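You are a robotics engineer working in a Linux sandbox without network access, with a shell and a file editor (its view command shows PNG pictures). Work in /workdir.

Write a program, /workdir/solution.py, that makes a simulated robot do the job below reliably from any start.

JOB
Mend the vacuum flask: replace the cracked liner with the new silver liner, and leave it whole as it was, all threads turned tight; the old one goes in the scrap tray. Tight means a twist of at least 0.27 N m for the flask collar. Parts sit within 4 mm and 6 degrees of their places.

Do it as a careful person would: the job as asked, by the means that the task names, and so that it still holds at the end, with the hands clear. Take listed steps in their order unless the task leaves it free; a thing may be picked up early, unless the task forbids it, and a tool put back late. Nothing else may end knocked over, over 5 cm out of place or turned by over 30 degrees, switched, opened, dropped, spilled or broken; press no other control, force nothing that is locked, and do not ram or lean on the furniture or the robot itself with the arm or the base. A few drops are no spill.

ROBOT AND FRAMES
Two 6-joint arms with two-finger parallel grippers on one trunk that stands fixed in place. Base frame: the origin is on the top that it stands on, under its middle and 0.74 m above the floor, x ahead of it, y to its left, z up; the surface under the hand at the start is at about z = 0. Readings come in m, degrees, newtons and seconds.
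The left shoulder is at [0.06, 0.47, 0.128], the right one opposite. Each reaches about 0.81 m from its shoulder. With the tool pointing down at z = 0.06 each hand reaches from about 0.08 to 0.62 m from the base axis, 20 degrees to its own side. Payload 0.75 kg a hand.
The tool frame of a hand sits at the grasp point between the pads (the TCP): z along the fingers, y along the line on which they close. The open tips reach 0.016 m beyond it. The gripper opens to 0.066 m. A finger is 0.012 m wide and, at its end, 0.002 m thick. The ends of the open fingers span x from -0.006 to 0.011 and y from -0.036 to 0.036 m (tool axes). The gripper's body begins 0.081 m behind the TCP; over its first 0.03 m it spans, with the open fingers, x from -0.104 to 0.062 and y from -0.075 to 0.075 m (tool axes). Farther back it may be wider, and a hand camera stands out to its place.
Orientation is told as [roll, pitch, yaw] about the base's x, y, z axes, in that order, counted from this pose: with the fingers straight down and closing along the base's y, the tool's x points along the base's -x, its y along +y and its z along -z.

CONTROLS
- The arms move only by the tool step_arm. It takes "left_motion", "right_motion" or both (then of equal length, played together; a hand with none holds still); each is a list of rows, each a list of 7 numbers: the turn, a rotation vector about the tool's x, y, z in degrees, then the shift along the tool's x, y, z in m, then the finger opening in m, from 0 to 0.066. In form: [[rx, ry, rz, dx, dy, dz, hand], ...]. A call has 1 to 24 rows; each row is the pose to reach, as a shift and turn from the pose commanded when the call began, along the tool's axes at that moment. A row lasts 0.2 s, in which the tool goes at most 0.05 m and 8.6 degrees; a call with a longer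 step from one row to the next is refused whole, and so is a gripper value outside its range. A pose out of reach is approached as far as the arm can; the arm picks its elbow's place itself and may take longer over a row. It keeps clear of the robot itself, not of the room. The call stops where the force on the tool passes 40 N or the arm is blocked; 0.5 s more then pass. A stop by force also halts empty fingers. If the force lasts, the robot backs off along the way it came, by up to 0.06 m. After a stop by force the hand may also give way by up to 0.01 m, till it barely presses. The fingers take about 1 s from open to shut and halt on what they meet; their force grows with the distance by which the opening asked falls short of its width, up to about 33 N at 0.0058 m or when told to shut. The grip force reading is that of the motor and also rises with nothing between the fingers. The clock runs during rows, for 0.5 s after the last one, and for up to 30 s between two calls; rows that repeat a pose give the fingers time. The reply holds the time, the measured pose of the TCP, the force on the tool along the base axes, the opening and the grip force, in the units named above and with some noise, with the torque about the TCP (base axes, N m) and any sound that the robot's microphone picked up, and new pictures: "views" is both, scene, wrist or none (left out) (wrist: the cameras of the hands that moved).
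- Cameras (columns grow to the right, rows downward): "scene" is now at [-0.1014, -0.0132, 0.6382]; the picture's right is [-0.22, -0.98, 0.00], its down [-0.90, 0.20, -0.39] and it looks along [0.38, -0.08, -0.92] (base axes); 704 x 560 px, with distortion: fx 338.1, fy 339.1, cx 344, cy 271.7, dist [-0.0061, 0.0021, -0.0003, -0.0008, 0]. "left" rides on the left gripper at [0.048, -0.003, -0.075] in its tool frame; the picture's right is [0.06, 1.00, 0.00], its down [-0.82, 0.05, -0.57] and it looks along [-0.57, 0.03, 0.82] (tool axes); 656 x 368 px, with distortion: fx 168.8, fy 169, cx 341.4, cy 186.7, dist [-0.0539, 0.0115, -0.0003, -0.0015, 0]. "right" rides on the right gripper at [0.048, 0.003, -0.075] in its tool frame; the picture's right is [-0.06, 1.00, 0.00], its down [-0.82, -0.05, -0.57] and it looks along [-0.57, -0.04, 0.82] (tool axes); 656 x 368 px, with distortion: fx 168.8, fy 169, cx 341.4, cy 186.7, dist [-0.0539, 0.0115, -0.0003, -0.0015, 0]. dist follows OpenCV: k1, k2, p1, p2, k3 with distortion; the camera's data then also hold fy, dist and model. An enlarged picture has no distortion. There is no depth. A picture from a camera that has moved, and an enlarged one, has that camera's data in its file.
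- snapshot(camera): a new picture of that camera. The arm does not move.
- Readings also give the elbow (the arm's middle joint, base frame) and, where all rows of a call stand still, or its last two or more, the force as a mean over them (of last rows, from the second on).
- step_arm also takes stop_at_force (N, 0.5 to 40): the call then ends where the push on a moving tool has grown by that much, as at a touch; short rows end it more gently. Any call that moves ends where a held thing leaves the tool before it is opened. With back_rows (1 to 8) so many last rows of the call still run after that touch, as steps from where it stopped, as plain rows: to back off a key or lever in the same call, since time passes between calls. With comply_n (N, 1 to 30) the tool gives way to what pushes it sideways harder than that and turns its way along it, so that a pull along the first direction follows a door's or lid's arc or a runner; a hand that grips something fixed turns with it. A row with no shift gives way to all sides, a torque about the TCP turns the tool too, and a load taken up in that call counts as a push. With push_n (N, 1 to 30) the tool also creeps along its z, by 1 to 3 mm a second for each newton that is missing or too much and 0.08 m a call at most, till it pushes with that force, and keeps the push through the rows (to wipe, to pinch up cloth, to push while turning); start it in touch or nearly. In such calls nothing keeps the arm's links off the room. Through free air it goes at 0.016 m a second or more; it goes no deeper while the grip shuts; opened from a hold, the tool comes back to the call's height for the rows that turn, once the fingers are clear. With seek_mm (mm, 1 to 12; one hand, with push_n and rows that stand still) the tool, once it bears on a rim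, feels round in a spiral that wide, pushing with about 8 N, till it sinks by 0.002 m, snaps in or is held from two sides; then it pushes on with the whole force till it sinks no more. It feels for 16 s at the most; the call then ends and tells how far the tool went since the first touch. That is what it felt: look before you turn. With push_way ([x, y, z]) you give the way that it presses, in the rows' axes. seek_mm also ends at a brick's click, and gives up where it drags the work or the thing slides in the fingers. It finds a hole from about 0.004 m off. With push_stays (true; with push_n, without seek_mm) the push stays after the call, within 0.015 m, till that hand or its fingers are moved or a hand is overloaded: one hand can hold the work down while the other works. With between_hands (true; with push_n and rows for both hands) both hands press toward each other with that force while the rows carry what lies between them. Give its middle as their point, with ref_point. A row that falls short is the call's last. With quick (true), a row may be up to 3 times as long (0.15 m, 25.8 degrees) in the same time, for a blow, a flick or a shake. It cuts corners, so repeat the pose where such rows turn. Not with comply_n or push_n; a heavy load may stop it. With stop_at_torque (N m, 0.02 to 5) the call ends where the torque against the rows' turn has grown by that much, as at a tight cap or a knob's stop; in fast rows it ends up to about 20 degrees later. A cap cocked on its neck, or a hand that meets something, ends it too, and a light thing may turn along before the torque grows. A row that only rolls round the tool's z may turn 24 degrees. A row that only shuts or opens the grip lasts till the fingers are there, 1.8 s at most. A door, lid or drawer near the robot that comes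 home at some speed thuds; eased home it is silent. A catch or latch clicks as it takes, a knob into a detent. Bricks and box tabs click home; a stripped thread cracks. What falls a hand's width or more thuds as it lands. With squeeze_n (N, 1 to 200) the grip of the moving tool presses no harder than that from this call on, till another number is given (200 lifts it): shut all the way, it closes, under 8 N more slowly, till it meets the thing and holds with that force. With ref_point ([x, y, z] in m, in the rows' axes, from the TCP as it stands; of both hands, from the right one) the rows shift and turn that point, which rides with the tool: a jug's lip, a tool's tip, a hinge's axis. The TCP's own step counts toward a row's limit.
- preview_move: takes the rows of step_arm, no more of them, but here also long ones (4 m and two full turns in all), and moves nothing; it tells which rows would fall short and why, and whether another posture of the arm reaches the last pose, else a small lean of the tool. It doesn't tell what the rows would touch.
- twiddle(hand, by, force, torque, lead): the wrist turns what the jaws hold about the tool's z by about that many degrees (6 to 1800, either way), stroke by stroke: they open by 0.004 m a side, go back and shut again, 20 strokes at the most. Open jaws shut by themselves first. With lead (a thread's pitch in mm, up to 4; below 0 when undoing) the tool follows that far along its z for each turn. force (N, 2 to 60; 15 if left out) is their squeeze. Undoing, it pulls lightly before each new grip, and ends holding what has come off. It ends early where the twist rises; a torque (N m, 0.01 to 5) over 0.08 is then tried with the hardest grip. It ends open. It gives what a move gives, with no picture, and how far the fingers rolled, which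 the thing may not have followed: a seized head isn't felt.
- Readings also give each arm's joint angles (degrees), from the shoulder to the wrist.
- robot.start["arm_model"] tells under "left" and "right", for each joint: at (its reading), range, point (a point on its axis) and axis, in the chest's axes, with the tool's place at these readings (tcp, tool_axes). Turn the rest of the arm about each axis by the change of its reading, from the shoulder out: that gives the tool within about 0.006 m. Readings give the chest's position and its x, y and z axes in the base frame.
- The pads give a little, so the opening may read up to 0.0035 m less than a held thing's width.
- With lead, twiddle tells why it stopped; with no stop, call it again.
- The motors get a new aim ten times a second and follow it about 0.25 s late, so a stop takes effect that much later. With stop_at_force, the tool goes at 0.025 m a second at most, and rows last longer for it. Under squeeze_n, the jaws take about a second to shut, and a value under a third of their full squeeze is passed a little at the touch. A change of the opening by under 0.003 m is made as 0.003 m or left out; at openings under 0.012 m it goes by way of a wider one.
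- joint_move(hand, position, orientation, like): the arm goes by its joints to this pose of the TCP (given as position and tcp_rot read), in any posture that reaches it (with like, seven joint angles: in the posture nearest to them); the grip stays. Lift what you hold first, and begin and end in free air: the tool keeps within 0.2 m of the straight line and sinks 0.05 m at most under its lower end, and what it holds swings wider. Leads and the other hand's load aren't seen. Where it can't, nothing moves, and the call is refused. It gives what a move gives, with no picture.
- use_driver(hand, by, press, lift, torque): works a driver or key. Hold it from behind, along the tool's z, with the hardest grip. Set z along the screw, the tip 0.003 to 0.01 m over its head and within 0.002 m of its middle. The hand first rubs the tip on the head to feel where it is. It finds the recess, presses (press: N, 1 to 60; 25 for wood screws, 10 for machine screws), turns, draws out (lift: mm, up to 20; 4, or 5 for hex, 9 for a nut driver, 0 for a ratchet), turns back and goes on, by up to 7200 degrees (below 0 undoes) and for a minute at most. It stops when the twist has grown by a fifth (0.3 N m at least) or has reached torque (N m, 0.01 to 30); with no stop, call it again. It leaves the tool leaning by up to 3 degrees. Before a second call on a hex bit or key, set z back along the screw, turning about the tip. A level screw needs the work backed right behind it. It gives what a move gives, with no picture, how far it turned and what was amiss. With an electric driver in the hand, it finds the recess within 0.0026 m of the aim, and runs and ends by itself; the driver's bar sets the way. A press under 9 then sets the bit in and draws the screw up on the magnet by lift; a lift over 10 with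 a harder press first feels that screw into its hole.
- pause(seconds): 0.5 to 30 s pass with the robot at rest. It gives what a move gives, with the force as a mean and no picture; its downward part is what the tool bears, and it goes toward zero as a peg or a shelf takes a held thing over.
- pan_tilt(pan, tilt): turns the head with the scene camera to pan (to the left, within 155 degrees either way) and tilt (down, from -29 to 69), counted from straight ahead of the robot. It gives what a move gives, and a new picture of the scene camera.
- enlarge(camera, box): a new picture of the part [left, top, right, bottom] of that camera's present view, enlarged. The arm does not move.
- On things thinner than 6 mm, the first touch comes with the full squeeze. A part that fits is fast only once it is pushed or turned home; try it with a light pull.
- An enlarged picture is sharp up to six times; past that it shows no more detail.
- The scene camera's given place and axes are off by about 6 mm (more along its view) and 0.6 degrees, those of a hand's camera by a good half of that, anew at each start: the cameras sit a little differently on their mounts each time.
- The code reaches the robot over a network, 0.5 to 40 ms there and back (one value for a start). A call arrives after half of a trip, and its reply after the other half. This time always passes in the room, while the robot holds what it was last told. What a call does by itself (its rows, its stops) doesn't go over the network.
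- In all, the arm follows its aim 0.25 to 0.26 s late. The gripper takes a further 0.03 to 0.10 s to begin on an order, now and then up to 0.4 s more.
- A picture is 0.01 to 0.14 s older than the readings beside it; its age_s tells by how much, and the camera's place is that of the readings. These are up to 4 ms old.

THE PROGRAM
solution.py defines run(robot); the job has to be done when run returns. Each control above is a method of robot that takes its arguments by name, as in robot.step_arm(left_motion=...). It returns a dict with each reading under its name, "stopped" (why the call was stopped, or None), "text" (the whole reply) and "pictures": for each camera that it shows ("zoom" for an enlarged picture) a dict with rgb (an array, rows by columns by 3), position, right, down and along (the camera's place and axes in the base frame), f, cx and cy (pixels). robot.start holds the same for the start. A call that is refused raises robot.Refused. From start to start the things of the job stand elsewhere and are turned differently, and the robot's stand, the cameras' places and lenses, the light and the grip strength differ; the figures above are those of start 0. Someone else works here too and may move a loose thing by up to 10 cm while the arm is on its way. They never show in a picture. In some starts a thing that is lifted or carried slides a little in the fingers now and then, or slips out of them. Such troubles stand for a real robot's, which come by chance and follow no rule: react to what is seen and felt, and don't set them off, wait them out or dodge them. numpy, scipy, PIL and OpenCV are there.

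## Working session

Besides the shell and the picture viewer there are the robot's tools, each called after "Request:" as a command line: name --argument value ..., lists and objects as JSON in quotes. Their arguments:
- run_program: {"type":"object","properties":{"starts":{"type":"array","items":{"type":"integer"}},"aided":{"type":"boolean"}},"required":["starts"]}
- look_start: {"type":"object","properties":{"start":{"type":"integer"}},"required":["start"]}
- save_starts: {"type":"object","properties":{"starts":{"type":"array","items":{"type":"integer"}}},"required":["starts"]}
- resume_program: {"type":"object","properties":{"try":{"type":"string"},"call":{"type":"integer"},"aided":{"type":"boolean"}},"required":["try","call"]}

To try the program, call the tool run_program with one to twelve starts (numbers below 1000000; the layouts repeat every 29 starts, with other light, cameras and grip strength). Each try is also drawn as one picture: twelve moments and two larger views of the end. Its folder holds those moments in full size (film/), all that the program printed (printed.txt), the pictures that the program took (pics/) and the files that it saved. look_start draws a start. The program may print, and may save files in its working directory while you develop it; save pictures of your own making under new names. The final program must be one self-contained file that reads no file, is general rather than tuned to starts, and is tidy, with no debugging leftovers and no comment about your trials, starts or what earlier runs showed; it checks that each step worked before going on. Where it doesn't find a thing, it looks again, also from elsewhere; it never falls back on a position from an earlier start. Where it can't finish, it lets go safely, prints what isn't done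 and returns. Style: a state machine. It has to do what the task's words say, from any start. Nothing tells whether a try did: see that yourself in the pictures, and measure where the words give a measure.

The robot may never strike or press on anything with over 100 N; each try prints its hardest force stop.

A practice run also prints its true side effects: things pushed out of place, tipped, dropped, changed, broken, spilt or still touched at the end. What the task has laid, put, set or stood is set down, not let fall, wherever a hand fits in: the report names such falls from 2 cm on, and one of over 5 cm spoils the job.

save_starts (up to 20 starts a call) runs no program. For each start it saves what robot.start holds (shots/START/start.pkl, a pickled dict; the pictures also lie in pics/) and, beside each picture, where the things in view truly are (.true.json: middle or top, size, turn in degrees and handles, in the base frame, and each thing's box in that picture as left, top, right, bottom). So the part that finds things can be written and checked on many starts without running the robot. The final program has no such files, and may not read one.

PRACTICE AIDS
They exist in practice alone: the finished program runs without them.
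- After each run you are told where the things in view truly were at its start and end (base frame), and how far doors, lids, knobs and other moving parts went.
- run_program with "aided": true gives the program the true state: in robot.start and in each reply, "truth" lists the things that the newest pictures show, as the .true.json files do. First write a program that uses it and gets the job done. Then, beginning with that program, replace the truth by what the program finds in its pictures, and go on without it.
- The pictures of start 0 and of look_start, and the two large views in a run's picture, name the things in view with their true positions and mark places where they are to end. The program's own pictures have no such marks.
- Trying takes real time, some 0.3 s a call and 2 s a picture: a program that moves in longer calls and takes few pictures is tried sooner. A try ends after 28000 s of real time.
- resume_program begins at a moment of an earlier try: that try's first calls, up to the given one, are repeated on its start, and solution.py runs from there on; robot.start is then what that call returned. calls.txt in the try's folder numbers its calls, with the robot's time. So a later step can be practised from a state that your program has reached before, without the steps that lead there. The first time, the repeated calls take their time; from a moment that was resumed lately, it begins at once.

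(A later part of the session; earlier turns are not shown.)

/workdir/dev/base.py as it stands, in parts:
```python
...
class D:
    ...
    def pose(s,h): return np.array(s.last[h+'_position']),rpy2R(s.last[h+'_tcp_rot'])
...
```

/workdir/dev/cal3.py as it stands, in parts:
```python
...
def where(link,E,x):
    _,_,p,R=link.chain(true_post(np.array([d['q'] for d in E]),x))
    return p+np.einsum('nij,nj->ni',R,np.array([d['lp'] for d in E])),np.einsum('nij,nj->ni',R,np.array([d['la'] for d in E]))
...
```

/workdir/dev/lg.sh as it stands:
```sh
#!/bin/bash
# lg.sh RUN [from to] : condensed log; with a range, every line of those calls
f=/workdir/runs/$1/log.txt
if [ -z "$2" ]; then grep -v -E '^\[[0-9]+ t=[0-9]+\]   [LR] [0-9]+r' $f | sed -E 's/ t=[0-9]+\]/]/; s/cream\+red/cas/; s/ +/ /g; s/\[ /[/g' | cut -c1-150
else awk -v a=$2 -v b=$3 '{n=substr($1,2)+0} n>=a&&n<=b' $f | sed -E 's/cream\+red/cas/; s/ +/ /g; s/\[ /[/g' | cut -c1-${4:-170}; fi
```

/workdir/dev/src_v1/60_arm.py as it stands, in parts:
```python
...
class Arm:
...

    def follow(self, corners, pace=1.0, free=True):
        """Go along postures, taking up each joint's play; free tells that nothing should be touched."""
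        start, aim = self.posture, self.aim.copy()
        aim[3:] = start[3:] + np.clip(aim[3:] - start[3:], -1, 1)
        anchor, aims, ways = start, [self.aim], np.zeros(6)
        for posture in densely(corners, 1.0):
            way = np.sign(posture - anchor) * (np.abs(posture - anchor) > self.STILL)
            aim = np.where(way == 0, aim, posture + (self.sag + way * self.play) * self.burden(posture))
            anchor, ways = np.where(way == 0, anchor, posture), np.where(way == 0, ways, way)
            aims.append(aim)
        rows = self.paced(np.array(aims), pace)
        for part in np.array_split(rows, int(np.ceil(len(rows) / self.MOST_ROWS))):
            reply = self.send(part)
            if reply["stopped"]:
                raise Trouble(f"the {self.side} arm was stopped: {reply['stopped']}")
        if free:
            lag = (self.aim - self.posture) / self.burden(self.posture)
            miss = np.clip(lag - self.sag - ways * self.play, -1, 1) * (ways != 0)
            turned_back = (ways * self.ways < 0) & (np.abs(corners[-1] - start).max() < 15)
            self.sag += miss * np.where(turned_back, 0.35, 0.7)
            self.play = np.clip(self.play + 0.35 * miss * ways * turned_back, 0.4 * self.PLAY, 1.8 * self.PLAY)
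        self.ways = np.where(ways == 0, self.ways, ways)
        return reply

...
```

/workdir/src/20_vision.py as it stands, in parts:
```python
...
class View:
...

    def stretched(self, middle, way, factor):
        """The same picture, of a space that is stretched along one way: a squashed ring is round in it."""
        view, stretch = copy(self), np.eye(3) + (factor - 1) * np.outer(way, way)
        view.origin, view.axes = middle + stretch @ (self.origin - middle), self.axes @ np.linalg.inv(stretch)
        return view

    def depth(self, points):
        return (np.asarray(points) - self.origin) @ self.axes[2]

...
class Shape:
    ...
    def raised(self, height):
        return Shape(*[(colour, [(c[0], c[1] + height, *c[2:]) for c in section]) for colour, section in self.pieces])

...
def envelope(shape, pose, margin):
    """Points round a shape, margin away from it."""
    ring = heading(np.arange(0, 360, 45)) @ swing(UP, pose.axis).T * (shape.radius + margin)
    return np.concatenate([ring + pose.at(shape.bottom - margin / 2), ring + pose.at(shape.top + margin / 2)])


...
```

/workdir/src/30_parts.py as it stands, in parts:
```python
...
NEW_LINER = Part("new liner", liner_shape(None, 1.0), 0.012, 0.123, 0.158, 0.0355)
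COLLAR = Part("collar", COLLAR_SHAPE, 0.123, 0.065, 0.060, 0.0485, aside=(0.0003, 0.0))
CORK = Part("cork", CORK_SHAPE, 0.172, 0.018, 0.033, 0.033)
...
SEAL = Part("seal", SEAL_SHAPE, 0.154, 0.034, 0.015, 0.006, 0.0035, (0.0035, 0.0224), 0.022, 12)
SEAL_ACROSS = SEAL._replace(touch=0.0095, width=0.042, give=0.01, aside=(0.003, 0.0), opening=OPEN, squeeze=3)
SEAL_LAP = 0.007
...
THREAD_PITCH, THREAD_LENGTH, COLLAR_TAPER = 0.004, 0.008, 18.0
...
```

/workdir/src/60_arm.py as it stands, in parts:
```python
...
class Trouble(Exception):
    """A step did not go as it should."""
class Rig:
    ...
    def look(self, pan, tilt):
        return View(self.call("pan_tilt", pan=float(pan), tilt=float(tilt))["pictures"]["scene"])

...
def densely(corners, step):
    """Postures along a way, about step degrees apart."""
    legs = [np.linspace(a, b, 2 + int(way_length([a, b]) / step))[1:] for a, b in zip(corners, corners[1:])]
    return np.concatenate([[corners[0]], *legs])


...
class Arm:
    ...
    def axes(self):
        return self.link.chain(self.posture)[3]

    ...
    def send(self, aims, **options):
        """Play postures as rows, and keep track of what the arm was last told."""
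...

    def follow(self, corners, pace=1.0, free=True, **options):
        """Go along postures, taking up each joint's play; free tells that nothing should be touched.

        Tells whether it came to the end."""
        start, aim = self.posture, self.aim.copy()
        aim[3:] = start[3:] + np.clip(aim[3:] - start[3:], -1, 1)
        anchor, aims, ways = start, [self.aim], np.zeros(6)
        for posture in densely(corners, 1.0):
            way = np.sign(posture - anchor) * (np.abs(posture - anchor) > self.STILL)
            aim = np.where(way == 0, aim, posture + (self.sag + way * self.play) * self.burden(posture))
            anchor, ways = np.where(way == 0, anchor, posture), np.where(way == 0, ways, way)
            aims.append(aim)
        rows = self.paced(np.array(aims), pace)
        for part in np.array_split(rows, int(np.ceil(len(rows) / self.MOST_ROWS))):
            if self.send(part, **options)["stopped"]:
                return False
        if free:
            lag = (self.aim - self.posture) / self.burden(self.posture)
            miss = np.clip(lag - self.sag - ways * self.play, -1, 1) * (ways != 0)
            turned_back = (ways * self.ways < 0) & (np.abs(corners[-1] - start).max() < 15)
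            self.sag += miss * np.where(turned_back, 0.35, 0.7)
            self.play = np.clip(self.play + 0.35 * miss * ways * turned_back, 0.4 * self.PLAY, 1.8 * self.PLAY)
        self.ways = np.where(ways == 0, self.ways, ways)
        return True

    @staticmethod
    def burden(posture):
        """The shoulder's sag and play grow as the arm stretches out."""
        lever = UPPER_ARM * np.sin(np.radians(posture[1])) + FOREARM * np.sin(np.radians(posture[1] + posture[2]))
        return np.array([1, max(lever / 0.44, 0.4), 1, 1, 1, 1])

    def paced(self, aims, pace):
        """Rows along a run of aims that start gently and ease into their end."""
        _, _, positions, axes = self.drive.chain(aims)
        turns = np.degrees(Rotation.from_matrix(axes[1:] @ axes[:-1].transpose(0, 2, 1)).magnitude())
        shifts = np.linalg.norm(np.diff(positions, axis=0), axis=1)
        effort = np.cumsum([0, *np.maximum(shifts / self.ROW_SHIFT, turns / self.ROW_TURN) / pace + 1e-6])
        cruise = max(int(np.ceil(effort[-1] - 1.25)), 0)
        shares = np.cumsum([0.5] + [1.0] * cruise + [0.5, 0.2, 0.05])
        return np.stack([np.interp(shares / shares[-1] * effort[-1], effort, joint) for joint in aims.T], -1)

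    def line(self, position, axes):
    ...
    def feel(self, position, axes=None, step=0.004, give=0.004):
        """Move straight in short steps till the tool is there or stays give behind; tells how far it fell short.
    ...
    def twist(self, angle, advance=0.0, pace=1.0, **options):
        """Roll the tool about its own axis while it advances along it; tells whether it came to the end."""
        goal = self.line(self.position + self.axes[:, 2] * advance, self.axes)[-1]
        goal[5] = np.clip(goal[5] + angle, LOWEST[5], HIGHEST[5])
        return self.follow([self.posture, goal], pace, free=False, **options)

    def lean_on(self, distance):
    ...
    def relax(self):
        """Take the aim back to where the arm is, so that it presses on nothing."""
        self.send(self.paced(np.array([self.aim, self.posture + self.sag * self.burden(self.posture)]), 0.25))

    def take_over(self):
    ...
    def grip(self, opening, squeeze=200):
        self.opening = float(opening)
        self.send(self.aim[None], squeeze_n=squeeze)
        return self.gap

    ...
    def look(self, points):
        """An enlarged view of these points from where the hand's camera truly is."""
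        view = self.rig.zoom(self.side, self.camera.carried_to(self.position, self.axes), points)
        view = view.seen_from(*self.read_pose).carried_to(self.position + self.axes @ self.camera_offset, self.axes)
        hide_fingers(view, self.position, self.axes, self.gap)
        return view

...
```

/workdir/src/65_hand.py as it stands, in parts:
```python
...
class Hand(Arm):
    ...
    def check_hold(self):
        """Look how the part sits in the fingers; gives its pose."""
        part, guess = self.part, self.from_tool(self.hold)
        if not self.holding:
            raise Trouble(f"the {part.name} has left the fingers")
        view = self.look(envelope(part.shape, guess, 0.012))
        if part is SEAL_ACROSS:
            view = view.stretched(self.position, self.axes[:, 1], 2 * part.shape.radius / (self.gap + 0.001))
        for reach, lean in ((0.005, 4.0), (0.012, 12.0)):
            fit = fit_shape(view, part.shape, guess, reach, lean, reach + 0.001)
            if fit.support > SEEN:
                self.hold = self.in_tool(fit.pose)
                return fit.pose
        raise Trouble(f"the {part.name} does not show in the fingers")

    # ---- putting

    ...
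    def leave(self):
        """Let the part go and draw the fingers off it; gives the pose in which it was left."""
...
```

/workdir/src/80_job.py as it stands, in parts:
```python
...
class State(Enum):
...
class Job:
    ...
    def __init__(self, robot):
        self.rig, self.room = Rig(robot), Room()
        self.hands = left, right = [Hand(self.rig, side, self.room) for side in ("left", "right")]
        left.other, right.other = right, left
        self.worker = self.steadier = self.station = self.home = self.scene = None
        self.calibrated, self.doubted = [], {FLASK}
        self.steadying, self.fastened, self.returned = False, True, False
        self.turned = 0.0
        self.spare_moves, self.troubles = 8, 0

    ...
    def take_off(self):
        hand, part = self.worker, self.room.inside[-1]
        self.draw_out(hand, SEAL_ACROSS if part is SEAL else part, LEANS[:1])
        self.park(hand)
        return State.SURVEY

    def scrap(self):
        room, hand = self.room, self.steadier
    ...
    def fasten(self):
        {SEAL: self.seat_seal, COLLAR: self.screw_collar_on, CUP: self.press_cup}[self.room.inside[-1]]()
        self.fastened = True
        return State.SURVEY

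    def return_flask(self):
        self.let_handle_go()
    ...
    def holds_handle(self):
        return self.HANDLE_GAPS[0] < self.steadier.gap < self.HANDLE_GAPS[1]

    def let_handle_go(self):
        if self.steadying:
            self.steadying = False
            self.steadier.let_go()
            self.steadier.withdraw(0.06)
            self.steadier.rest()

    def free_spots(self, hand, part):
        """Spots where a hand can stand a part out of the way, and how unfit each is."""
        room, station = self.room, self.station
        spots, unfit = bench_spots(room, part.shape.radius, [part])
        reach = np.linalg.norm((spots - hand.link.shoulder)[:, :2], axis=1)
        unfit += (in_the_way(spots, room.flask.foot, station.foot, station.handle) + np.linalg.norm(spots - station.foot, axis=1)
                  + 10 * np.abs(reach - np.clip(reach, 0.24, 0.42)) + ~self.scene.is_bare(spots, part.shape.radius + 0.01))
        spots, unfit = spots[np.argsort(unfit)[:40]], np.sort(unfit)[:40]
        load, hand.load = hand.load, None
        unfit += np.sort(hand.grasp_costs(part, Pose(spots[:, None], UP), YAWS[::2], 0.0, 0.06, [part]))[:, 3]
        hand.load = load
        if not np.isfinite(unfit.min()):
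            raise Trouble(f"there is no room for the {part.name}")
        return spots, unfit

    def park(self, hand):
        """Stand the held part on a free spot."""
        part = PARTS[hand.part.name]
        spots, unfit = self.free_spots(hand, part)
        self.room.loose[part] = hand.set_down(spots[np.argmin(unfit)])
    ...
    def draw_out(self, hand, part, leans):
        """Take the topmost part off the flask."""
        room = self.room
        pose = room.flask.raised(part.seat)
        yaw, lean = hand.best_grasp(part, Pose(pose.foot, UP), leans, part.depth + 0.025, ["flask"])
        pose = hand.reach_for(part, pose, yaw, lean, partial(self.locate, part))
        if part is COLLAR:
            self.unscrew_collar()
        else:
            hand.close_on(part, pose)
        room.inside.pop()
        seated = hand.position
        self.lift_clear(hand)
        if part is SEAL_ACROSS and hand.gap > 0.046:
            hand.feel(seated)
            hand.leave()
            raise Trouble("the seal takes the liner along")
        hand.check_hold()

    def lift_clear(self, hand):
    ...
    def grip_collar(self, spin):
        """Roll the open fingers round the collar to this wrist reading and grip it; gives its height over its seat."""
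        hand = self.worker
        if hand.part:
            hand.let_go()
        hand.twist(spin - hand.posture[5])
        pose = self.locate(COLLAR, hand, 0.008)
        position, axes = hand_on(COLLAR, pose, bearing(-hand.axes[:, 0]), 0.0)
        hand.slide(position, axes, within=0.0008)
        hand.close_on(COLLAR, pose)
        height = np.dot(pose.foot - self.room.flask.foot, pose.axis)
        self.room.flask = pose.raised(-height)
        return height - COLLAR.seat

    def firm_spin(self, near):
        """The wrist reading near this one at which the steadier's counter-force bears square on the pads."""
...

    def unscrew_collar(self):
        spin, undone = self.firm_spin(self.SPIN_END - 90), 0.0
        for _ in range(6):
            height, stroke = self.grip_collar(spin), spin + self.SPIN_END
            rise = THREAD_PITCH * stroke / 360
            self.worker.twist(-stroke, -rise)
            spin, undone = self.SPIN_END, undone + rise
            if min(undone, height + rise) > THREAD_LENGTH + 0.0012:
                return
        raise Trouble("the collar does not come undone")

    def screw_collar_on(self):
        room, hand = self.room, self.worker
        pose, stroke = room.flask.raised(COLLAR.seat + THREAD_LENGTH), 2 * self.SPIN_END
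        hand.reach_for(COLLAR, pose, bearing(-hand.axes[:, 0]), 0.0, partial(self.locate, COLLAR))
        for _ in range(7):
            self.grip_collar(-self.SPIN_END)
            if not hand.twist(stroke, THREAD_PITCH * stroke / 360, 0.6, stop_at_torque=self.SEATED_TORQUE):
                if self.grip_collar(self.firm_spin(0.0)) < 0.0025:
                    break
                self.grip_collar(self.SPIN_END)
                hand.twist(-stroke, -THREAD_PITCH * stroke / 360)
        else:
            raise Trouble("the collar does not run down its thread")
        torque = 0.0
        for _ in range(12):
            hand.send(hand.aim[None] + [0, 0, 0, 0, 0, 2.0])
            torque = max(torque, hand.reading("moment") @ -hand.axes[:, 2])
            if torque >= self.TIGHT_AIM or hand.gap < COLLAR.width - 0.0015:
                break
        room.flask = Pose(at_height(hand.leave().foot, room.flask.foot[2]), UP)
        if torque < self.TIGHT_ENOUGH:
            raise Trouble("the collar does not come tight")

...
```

```bash
cd /workdir && python3 - <<'EOF'
def sub(path, old, new, count=1):
    s = open(path).read()
    assert s.count(old) >= 1, (path, old)
    open(path, "w").write(s.replace(old, new, count))
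p = "src/60_arm.py"
sub(p, '''        rows = self.paced(np.array(aims), pace)
        for part in np.array_split(rows, int(np.ceil(len(rows) / self.MOST_ROWS))):
            if self.send(part, **options)["stopped"]:
                return False
''', '''        self.play_out(np.array(aims), pace)
''')
sub(p, '''    def follow(self, corners, pace=1.0, free=True, **options):
        """Go along postures, taking up each joint's play; free tells that nothing should be touched.

        Tells whether it came to the end."""''', '''    def follow(self, corners, pace=1.0, free=True):
        """Go along postures, taking up each joint's play; free tells that nothing should be touched."""''')
sub(p, '''        self.ways = np.where(ways == 0, self.ways, ways)
        return True
''', '''        self.ways = np.where(ways == 0, self.ways, ways)
''')
sub(p, '''    def paced(self, aims, pace):
        """Rows along a run of aims that start gently and ease into their end."""''', '''    def easy_aim(self, posture):
        """The aim with which the arm rests in a posture and pushes no way."""
        return posture + self.sag * self.burden(posture)

    def play_out(self, aims, pace, **options):
        """Play a run of aims, starting gently and easing into its end; tells whether it came to that."""''')
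sub(p, '''        return np.stack([np.interp(shares / shares[-1] * effort[-1], effort, joint) for joint in aims.T], -1)
''', '''        rows = np.stack([np.interp(shares / shares[-1] * effort[-1], effort, joint) for joint in aims.T], -1)
        return not any(self.send(part, **options)["stopped"]
                       for part in np.array_split(rows, int(np.ceil(len(rows) / self.MOST_ROWS))))
''')
sub(p, '''        """Roll the tool about its own axis while it advances along it; tells whether it came to the end."""''',
       '''        """Roll the tool about its own axis, yielding to a thread's advance; tells whether it came to the end."""''')
sub(p, '''        return self.follow([self.posture, goal], pace, free=False, **options)
''', '''        return self.play_out(densely([self.aim, self.easy_aim(self.posture), self.easy_aim(goal)], 1.0), pace, **options)
''')
sub(p, '''        self.send(self.paced(np.array([self.aim, self.posture + self.sag * self.burden(self.posture)]), 0.25))
''', '''        self.play_out(np.array([self.aim, self.easy_aim(self.posture)]), 0.25)
''')

p = "src/30_parts.py"
sub(p, ", 0.060, 0.0485, aside=(0.0003, 0.0))", ", 0.060, 0.0485)")
sub(p, "width=0.042, give=0.01,", "width=0.039, give=0.014,")

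p = "src/20_vision.py"
s = open(p).read(); a, b = s.index("    def stretched("), s.index("    def depth(self"); open(p, "w").write(s[:a] + s[b:])
p = "src/65_hand.py"
sub(p, '''        view = self.look(envelope(part.shape, guess, 0.012))
        if part is SEAL_ACROSS:
            view = view.stretched(self.position, self.axes[:, 1], 2 * part.shape.radius / (self.gap + 0.001))
''', '''        if part is SEAL_ACROSS:
            return guess
        view = self.look(envelope(part.shape, guess, 0.012))
''')
sub(p, '"""Look how the part sits in the fingers; gives its pose."""', '"""Look how the part sits in the fingers, unless it is squashed out of shape; gives its pose."""')

p = "src/80_job.py"
sub(p, '''        if part is SEAL_ACROSS and hand.gap > 0.046:
            hand.feel(seated)
            hand.leave()
            raise Trouble("the seal takes the liner along")
        hand.check_hold()
''', '''        if part is SEAL_ACROSS:
            if hand.gap > 0.046:
                hand.feel(seated)
                hand.leave()
                raise Trouble("the seal takes the liner along")
            # It sinks a little in the fingers as it flattens; off the neck it can be held firmly.
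            hand.grip(0.0, 15)
            hand.hold = hand.hold.raised(-0.005)
        hand.check_hold()
''')
sub(p, '''        self.park(hand)
        return State.SURVEY
''', '''        self.park(hand)
        self.settle_flask()
        return State.SURVEY
''')
sub(p, '''        self.fastened = True
        return State.SURVEY
''', '''        self.fastened = True
        self.settle_flask()
        return State.SURVEY
''')
sub(p, '''    def let_handle_go(self):''', '''    def settle_flask(self):
        """Take the handle anew, so that a flask which was pulled askew stands flat again."""
        if self.steadying:
            self.steadier.grip(0.03)
            self.steadier.grip(0.0)
            if not self.holds_handle():
                raise Trouble("the handle has left the fingers")

    def let_handle_go(self):''')
sub(p, '''and grip it; gives its height over its seat."""''', '''and grip it; tells how far it is undone."""''')
sub(p, '''        height = np.dot(pose.foot - self.room.flask.foot, pose.axis)
        self.room.flask = pose.raised(-height)
        return height - COLLAR.seat
''', '''        self.room.flask = pose.raised(np.dot(self.room.flask.foot - pose.foot, pose.axis))
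        self.collar_level = self.collar_level or pose.foot[2]
        return pose.foot[2] - self.collar_level
''')
sub(p, "self.home = self.scene = None", "self.home = self.scene = self.collar_level = None")
s = open(p).read(); a, b = s.index("    def unscrew_collar("), s.index("    def screw_collar_on(")
open(p, "w").write(s[:a] + '''    def unscrew_collar(self):
        for spin in [self.firm_spin(self.SPIN_END - 90)] + [self.SPIN_END] * 5:
            needed = 360 * max(THREAD_LENGTH + 0.0015 - self.grip_collar(spin), 0.001) / THREAD_PITCH
            stroke = min(needed, spin + self.SPIN_END)
            self.worker.twist(-stroke, -THREAD_PITCH * stroke / 360)
            if stroke == needed:
                return
        raise Trouble("the collar does not come undone")

''' + s[b:])
sub(p, "if not hand.twist(stroke, THREAD_PITCH * stroke / 360, 0.6,", "if not hand.twist(stroke, THREAD_PITCH * stroke / 360 + 0.002, 0.6,")
sub(p, "self.grip_collar(self.firm_spin(0.0)) < 0.0025", "self.grip_collar(self.firm_spin(0.0)) < 0.002")
sub(p, "np.clip(reach, 0.24, 0.42)", "np.clip(reach, 0.27, 0.42)")
EOF
dev/build.sh dev
```

```text
2322 solution.py
```

Request:
run_program --starts '[0,1,6,10]' --aided true

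```text
start 0: the program ran to its end; ended at 1265 s after 762 calls; force stops 0; side effects: none; picture: runs/049_start0/film.png
truly, at the start (base frame, m): flask casing middle [0.126, -0.126, 0.068], turned -105.0 degrees; new silver liner middle [0.0, -0.33, 0.088], turned 3.0 degrees; flask collar middle [0.133, -0.102, 0.157], turned -105.0 degrees; flask cup middle [0.133, -0.102, 0.194], turned -105.0 degrees; scrap top [0.128, 0.231, 0.004], turned -60.0 degrees; leaflet middle [0.348, -0.162, 0.133], turned -99.0 degrees; liner holder middle [0.102, -0.3, 0.02], turned -90.0 degrees
truly, at the end (base frame, m): flask casing middle [0.124, -0.126, 0.068], turned -105.0 degrees; flask collar middle [0.13, -0.102, 0.157], turned -42.0 degrees; flask cup middle [0.13, -0.102, 0.194], turned -180.0 degrees; cracked liner middle [0.105, 0.278, 0.092], turned 60.0 degrees; scrap top [0.128, 0.231, 0.004], turned -60.0 degrees; leaflet middle [0.348, -0.162, 0.133], turned -99.0 degrees; liner holder middle [0.102, -0.3, 0.02], turned -90.0 degrees; scrap tray middle [0.128, 0.231, 0.02], turned -60.0 degrees
Could not put the next part in: the cup is not where it should be.
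The flask is mended, and the cracked liner is in the scrap tray.

start 1: the program ran to its end; ended at 1238 s after 766 calls; force stops 0; side effects: none; picture: runs/049_start1/film.png
truly, at the start (base frame, m): flask casing middle [0.212, -0.095, 0.068], turned -6.0 degrees; new silver liner middle [0.192, -0.197, 0.088], turned 172.0 degrees; flask collar middle [0.187, -0.092, 0.157], turned -6.0 degrees; flask cup middle [0.187, -0.092, 0.194], turned -6.0 degrees; scrap top [0.098, 0.218, 0.004], turned -84.0 degrees; leaflet middle [0.463, -0.01, 0.133], turned -76.0 degrees; liner holder middle [0.202, -0.3, 0.02], turned -90.0 degrees
truly, at the end (base frame, m): flask casing middle [0.21, -0.098, 0.068], turned -12.0 degrees; flask collar middle [0.185, -0.092, 0.157], turned 52.0 degrees; flask cup middle [0.185, -0.092, 0.194], turned -35.0 degrees; cracked liner middle [0.095, 0.263, 0.092], turned 70.0 degrees; scrap top [0.098, 0.218, 0.004], turned -84.0 degrees; liner holder middle [0.202, -0.3, 0.02], turned -90.0 degrees; scrap tray middle [0.098, 0.218, 0.02], turned -84.0 degrees
The flask is mended, and the cracked liner is in the scrap tray.

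start 6: the program ran to its end; ended at 1178 s after 709 calls; force stops 0; side effects: none; picture: runs/049_start6/film.png
truly, at the start (base frame, m): flask casing middle [0.211, -0.104, 0.068], turned -108.0 degrees; new silver liner middle [0.199, -0.387, 0.088], turned 11.0 degrees; flask collar middle [0.219, -0.08, 0.157], turned -108.0 degrees; flask cup middle [0.219, -0.08, 0.194], turned -108.0 degrees; scrap top [0.151, 0.214, 0.004], turned -61.0 degrees; leaflet middle [0.419, -0.177, 0.133], turned -85.0 degrees; scrap tray middle [0.151, 0.214, 0.02], turned -61.0 degrees; liner holder middle [0.152, -0.3, 0.02], turned -90.0 degrees
truly, at the end (base frame, m): flask casing middle [0.206, -0.107, 0.068], turned -112.0 degrees; new silver liner middle [0.215, -0.085, 0.1], turned -117.0 degrees; flask collar middle [0.216, -0.084, 0.157], turned -38.0 degrees; flask cup middle [0.216, -0.084, 0.194], turned -109.0 degrees; cracked liner middle [0.125, 0.256, 0.092], turned 59.0 degrees; scrap top [0.151, 0.214, 0.004], turned -61.0 degrees; leaflet middle [0.419, -0.177, 0.133], turned -85.0 degrees; liner holder middle [0.152, -0.3, 0.02], turned -90.0 degrees; scrap tray middle [0.151, 0.214, 0.02], turned -61.0 degrees
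Could not take the topmost part off: the right arm was stopped in row 13 (right hand): the held thing left the tool; the commanded pose is now the measured one.
The flask is mended, and the cracked liner is in the scrap tray.

start 10: the program ran to its end; ended at 1161 s after 697 calls; force stops 0; side effects: none; picture: runs/049_start10/film.png
truly, at the start (base frame, m): flask casing middle [0.186, -0.062, 0.068], turned -133.0 degrees; new silver liner middle [-0.032, -0.1, 0.088], turned 104.0 degrees; flask collar middle [0.204, -0.044, 0.157], turned -133.0 degrees; flask cup middle [0.204, -0.044, 0.194], turned -133.0 degrees; scrap top [0.265, 0.279, 0.004], turned -111.0 degrees; leaflet middle [0.431, -0.145, 0.133], turned -84.0 degrees; scrap tray middle [0.265, 0.279, 0.02], turned -111.0 degrees; liner holder middle [0.152, -0.25, 0.02], turned -90.0 degrees
truly, at the end (base frame, m): flask casing middle [0.19, -0.065, 0.068], turned -136.0 degrees; flask collar middle [0.209, -0.048, 0.157], turned -20.0 degrees; flask cup middle [0.209, -0.048, 0.194], turned -118.0 degrees; cracked liner middle [0.238, 0.243, 0.092], turned 87.0 degrees; scrap top [0.265, 0.279, 0.004], turned -111.0 degrees; scrap tray middle [0.265, 0.279, 0.02], turned -111.0 degrees; liner holder middle [0.152, -0.25, 0.02], turned -90.0 degrees; leaflet middle [0.431, -0.145, 0.133], turned -84.0 degrees
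The flask is mended, and the cracked liner is in the scrap tray.
```

```bash
cd /workdir && for s in 0 1 6 10; do echo "-- $s"; awk '/== FASTEN inside=\[.new liner., .seal., .collar.\]/{f=1} /== SURVEY/{f=0} f' runs/049_start$s/log.txt | grep -E 'torque|grip_collar| 1r .*gap=4' | sed -E 's/ +/ /g; s/\[ /[/g; s/.*q=\[[^]]* ([-0-9.]+) ?\].*Mz=([-0-9.]+) gap=([0-9.]+).*/\1:\2/; s/.*height/| h/' | tr '\n' ' '; echo; done; for s in 0 6; do dev/lg.sh 049_start$s | grep -v "feel short" | grep -B5 -A16 TROUBLE | cut -c1-130; done
```

```text
-- 0
-158.7:-0.01 | h 7.8 -48.:0.07 61.8:0.06 160.7:0.12 -159.:-0.03 | h 5.0 -48.2:0.12 61.4:0.06 160.2:0.06 -159.3:-0.01 | h 1.6 -89.2:-0.26 10.9:0.01 | h 0.6 11.8:0.32 13.7:0.24 15.3:0.4 17.4:0.47 19.:0.48 21.:0.53 22.9:0.56 24.7:0.56 26.9:0.55 29.:0.59 30.6:0.64 
-- 1
-160.2:0.02 | h 7.8 -49.3:0.12 60.3:0.08 159.2:0.05 -159.:-0.02 | h 5.7 -48.5:0.08 61.4:0.1 160.4:0.1 -159.4:-0.01 | h 1.6 -71.8:-0.23 2.:0.0 | h 0.2 2.6:0.34 4.4:0.49 6.3:0.44 8.7:0.41 10.6:0.26 12.4:0.36 14.2:0.47 15.8:0.53 17.8:0.5 20.1:0.52 21.8:0.55 24.:0.55 
-- 6
-160.1:-0.01 | h 8.1 -49.2:0.07 60.9:0.1 159.7:0.08 -159.:0.0 | h 4.7 -48.5:0.05 61.9:0.08 160.3:0.05 -160.:0.0 | h 1.2 -69.2:-0.31 9.:0.04 | h 0.8 9.3:0.37 11.:0.42 13.:0.48 15.:0.51 16.8:0.53 19.:0.51 20.6:0.53 22.7:0.47 24.1:0.76 
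-- 10
-159.7:-0.02 | h 8.0 -49.3:0.11 60.6:0.1 160.:0.12 -159.3:0.02 | h 4.2 -48.7:0.08 61.:0.07 160.4:0.06 -159.5:-0.01 | h 0.9 -82.4:-0.23 19.6:0.02 | h 0.3 19.9:0.31 21.5:0.46 23.3:0.48 25.3:0.53 27.2:0.51 29.3:0.54 31.:0.56 33.1:0.56 35.1:0.57 37.2:0.56 38.8:0.62 
[632] fit#87 tarnish top=[104.2 277.1 181.3] d=[-3.5 2.7 -1.2] ax=[-0.4 -0.4] sup=0.84 sc=0.79
[632] > find_part cracked liner True [107.7 274.5 6.6]
[632] == PUT_ON inside=['new liner', 'seal', 'collar', 'cork']
[635] fit#88 cas+cream+cork top=[117.9 -124.5 207.1] d=[-0.6 0.6 0.3] ax=[-0.2 0.3] sup=0.82 sc=0.71
[637] fit#89 red top=[-19.7 -180. 46.1] d=[0. 0. 0.] ax=[0. 0.] sup=0.00 sc=0.00
[637] !! TROUBLE the cup is not where it should be
[637] == RECOVER inside=['new liner', 'seal', 'collar', 'cork']
[642] == SURVEY inside=['new liner', 'seal', 'collar', 'cork']
[645] fit#90 tarnish top=[104.2 277.2 181.3] d=[-3.5 2.7 -1.2] ax=[-0.4 -0.4] sup=0.83 sc=0.79
[645] > find_part cracked liner True [107.7 274.5 6.6]
[646] fit#91 red top=[-19.7 -180. 46.1] d=[0. 0. 0.] ax=[0. 0.] sup=0.00 sc=0.00
[647] fit#92 red top=[-1.5 -274.8 41.8] d=[0.5 -0.8 -5.2] ax=[-0.3 0.1] sup=0.87 sc=0.85
[647] > find_part cup True [-2.3 -272.6 -0. ]
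[647] == PUT_ON inside=['new liner', 'seal', 'collar', 'cork']
[649] fit#93 cas+cream+cork top=[117.8 -124.8 207.4] d=[-0.1 -0.4 0.4] ax=[-0.2 0.3] sup=0.79 sc=0.72
[652] fit#94 red top=[-1.7 -276.1 45. ] d=[0.5 -3.6 -2. ] ax=[-0.5 -0.1] sup=0.97 sc=0.90
[658] fit#95 red top=[-1.9 -276.4 45.2] d=[-0.3 -0.3 0.2] ax=[-0.3 -0.2] sup=0.82 sc=0.85
[673] fit#96 red top=[-1.8 -278.7 60.1] d=[-1. -1.1 0.8] ax=[-0.4 0.1] sup=0.67 sc=0.66
[673] > check_hold cup touch@[1.1 1. 7. ] tilt [0.2 0.5]
[678] fit#97 red top=[118. -124.2 273.1] d=[0.3 -1. -0.1] ax=[-0.5 0.4] sup=0.92 sc=0.75
[678] > check_hold cup touch@[2.1 0.3 7.1] tilt [0.2 0.8]
[691] > lower short 1.1 target [118. -125. 169.4]
[199] == TAKE_OFF inside=['cracked liner', 'seal']
[201] fit#39 cas top=[163. -143.8 135. ] d=[-0.7 -0.8 0.6] ax=[-0.1 -0.1] sup=0.78 sc=0.66
[202] fit#40 tarnish+orange top=[162.9 -143.9 188.4] d=[0. 0. 0.4] ax=[0.1 -0.4] sup=0.85 sc=0.75
[204] fit#41 tarnish+orange top=[162.7 -144.1 188.2] d=[-0.1 -0.2 0.2] ax=[0.1 -0.3] sup=0.83 sc=0.74
[221] > check_hold seal touch@[3.1 -0.1 11.8] tilt [0.1 0.2]
[222] !! TROUBLE the right arm was stopped in row 13 (right hand): the held thing left the tool; the commanded pose is now the mea
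[222] == RECOVER inside=['cracked liner']
[227] == SURVEY inside=['cracked liner']
[231] fit#42 orange top=[156. -149. 162.3] d=[-6.9 -5.2 -3.7] ax=[1.2 0.3] sup=0.28 sc=0.27
[231] fit#43 orange top=[158. -151.7 181.6] d=[-4.9 -7.8 -1.4] ax=[6.4 7.4] sup=0.21 sc=0.20
[231] fit#44 orange top=[157.8 -156.1 189.8] d=[-5. -12.2 -10.2] ax=[-3.2 -3.7] sup=0.24 sc=0.17
[234] fit#45 None top=[201.5 -389.9 165.7] d=[6.7 -6.5 -10.3] ax=[0.7 0.5] sup=0.83 sc=0.69
[234] > find_part new liner True [194.8 -383.4 -0. ]
[235] fit#46 orange top=[306.2 -282.4 -4.2] d=[16.2 -4.4 -16.2] ax=[0.7 0.3] sup=0.85 sc=0.84
[235] > find_part seal True [295.9 -275.3 0. ]
[235] == SCRAP inside=['cracked liner']
[243] fit#47 cas top=[162.6 -150.8 136.1] d=[-0.4 -6.9 1.1] ax=[0.1 0. ] sup=0.75 sc=0.68
[244] fit#48 tarnish top=[161.8 -148.1 189.8] d=[-0.9 2.7 0.7] ax=[0.1 0.1] sup=0.86 sc=0.70
[246] fit#49 tarnish top=[161.9 -148.2 189.3] d=[-0.8 2.5 0.2] ax=[0.1 0.1] sup=0.88 sc=0.75
[273] fit#50 tarnish top=[161.5 -149.9 319. ] d=[1.1 -0.3 0.1] ax=[0.2 -0.5] sup=0.88 sc=0.79
[273] > check_hold cracked liner touch@[2. 0.3 6.7] tilt [-40.4 0.2]
[276] fit#51 tarnish top=[125. 252.7 240.2] d=[0.7 0.3 -0.4] ax=[0.1 0.1] sup=0.91 sc=0.82
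```

```bash
cd /workdir; ls; ls src dev; wc -l src/*
```

```text
__pycache__
dev
old
pics
runs
shots
solution.py
src
start0
dev:
20_vision_old.py
_res.py
_v.py
a.png
b.png
base.py
build.sh
bundle.py
cal2.py
cal3.py
dims.pkl
lay.py
lg.sh
m0.png
m12.png
m18.png
m6.png
mk.sh
mont.py
p_cal.py
p_col.py
p_lib.py
p_s0.py
p_s1.py
p_sq.py
res.sh
src_v1
t1.py
t10.py
t2.py
t3.py
t4.py
t5.py
t6.py
t7.py
t8.py
t9.py
vt.py
wrap.py

src:
00_head.py
10_geometry.py
20_vision.py
25_fingers.py
30_parts.py
40_linkage.py
45_room.py
50_survey.py
60_arm.py
65_hand.py
70_plan.py
80_job.py
    19 src/00_head.py
    91 src/10_geometry.py
   376 src/20_vision.py
    41 src/25_fingers.py
    56 src/30_parts.py
    93 src/40_linkage.py
    85 src/45_room.py
   219 src/50_survey.py
   350 src/60_arm.py
   180 src/65_hand.py
   107 src/70_plan.py
   596 src/80_job.py
  2213 total
```

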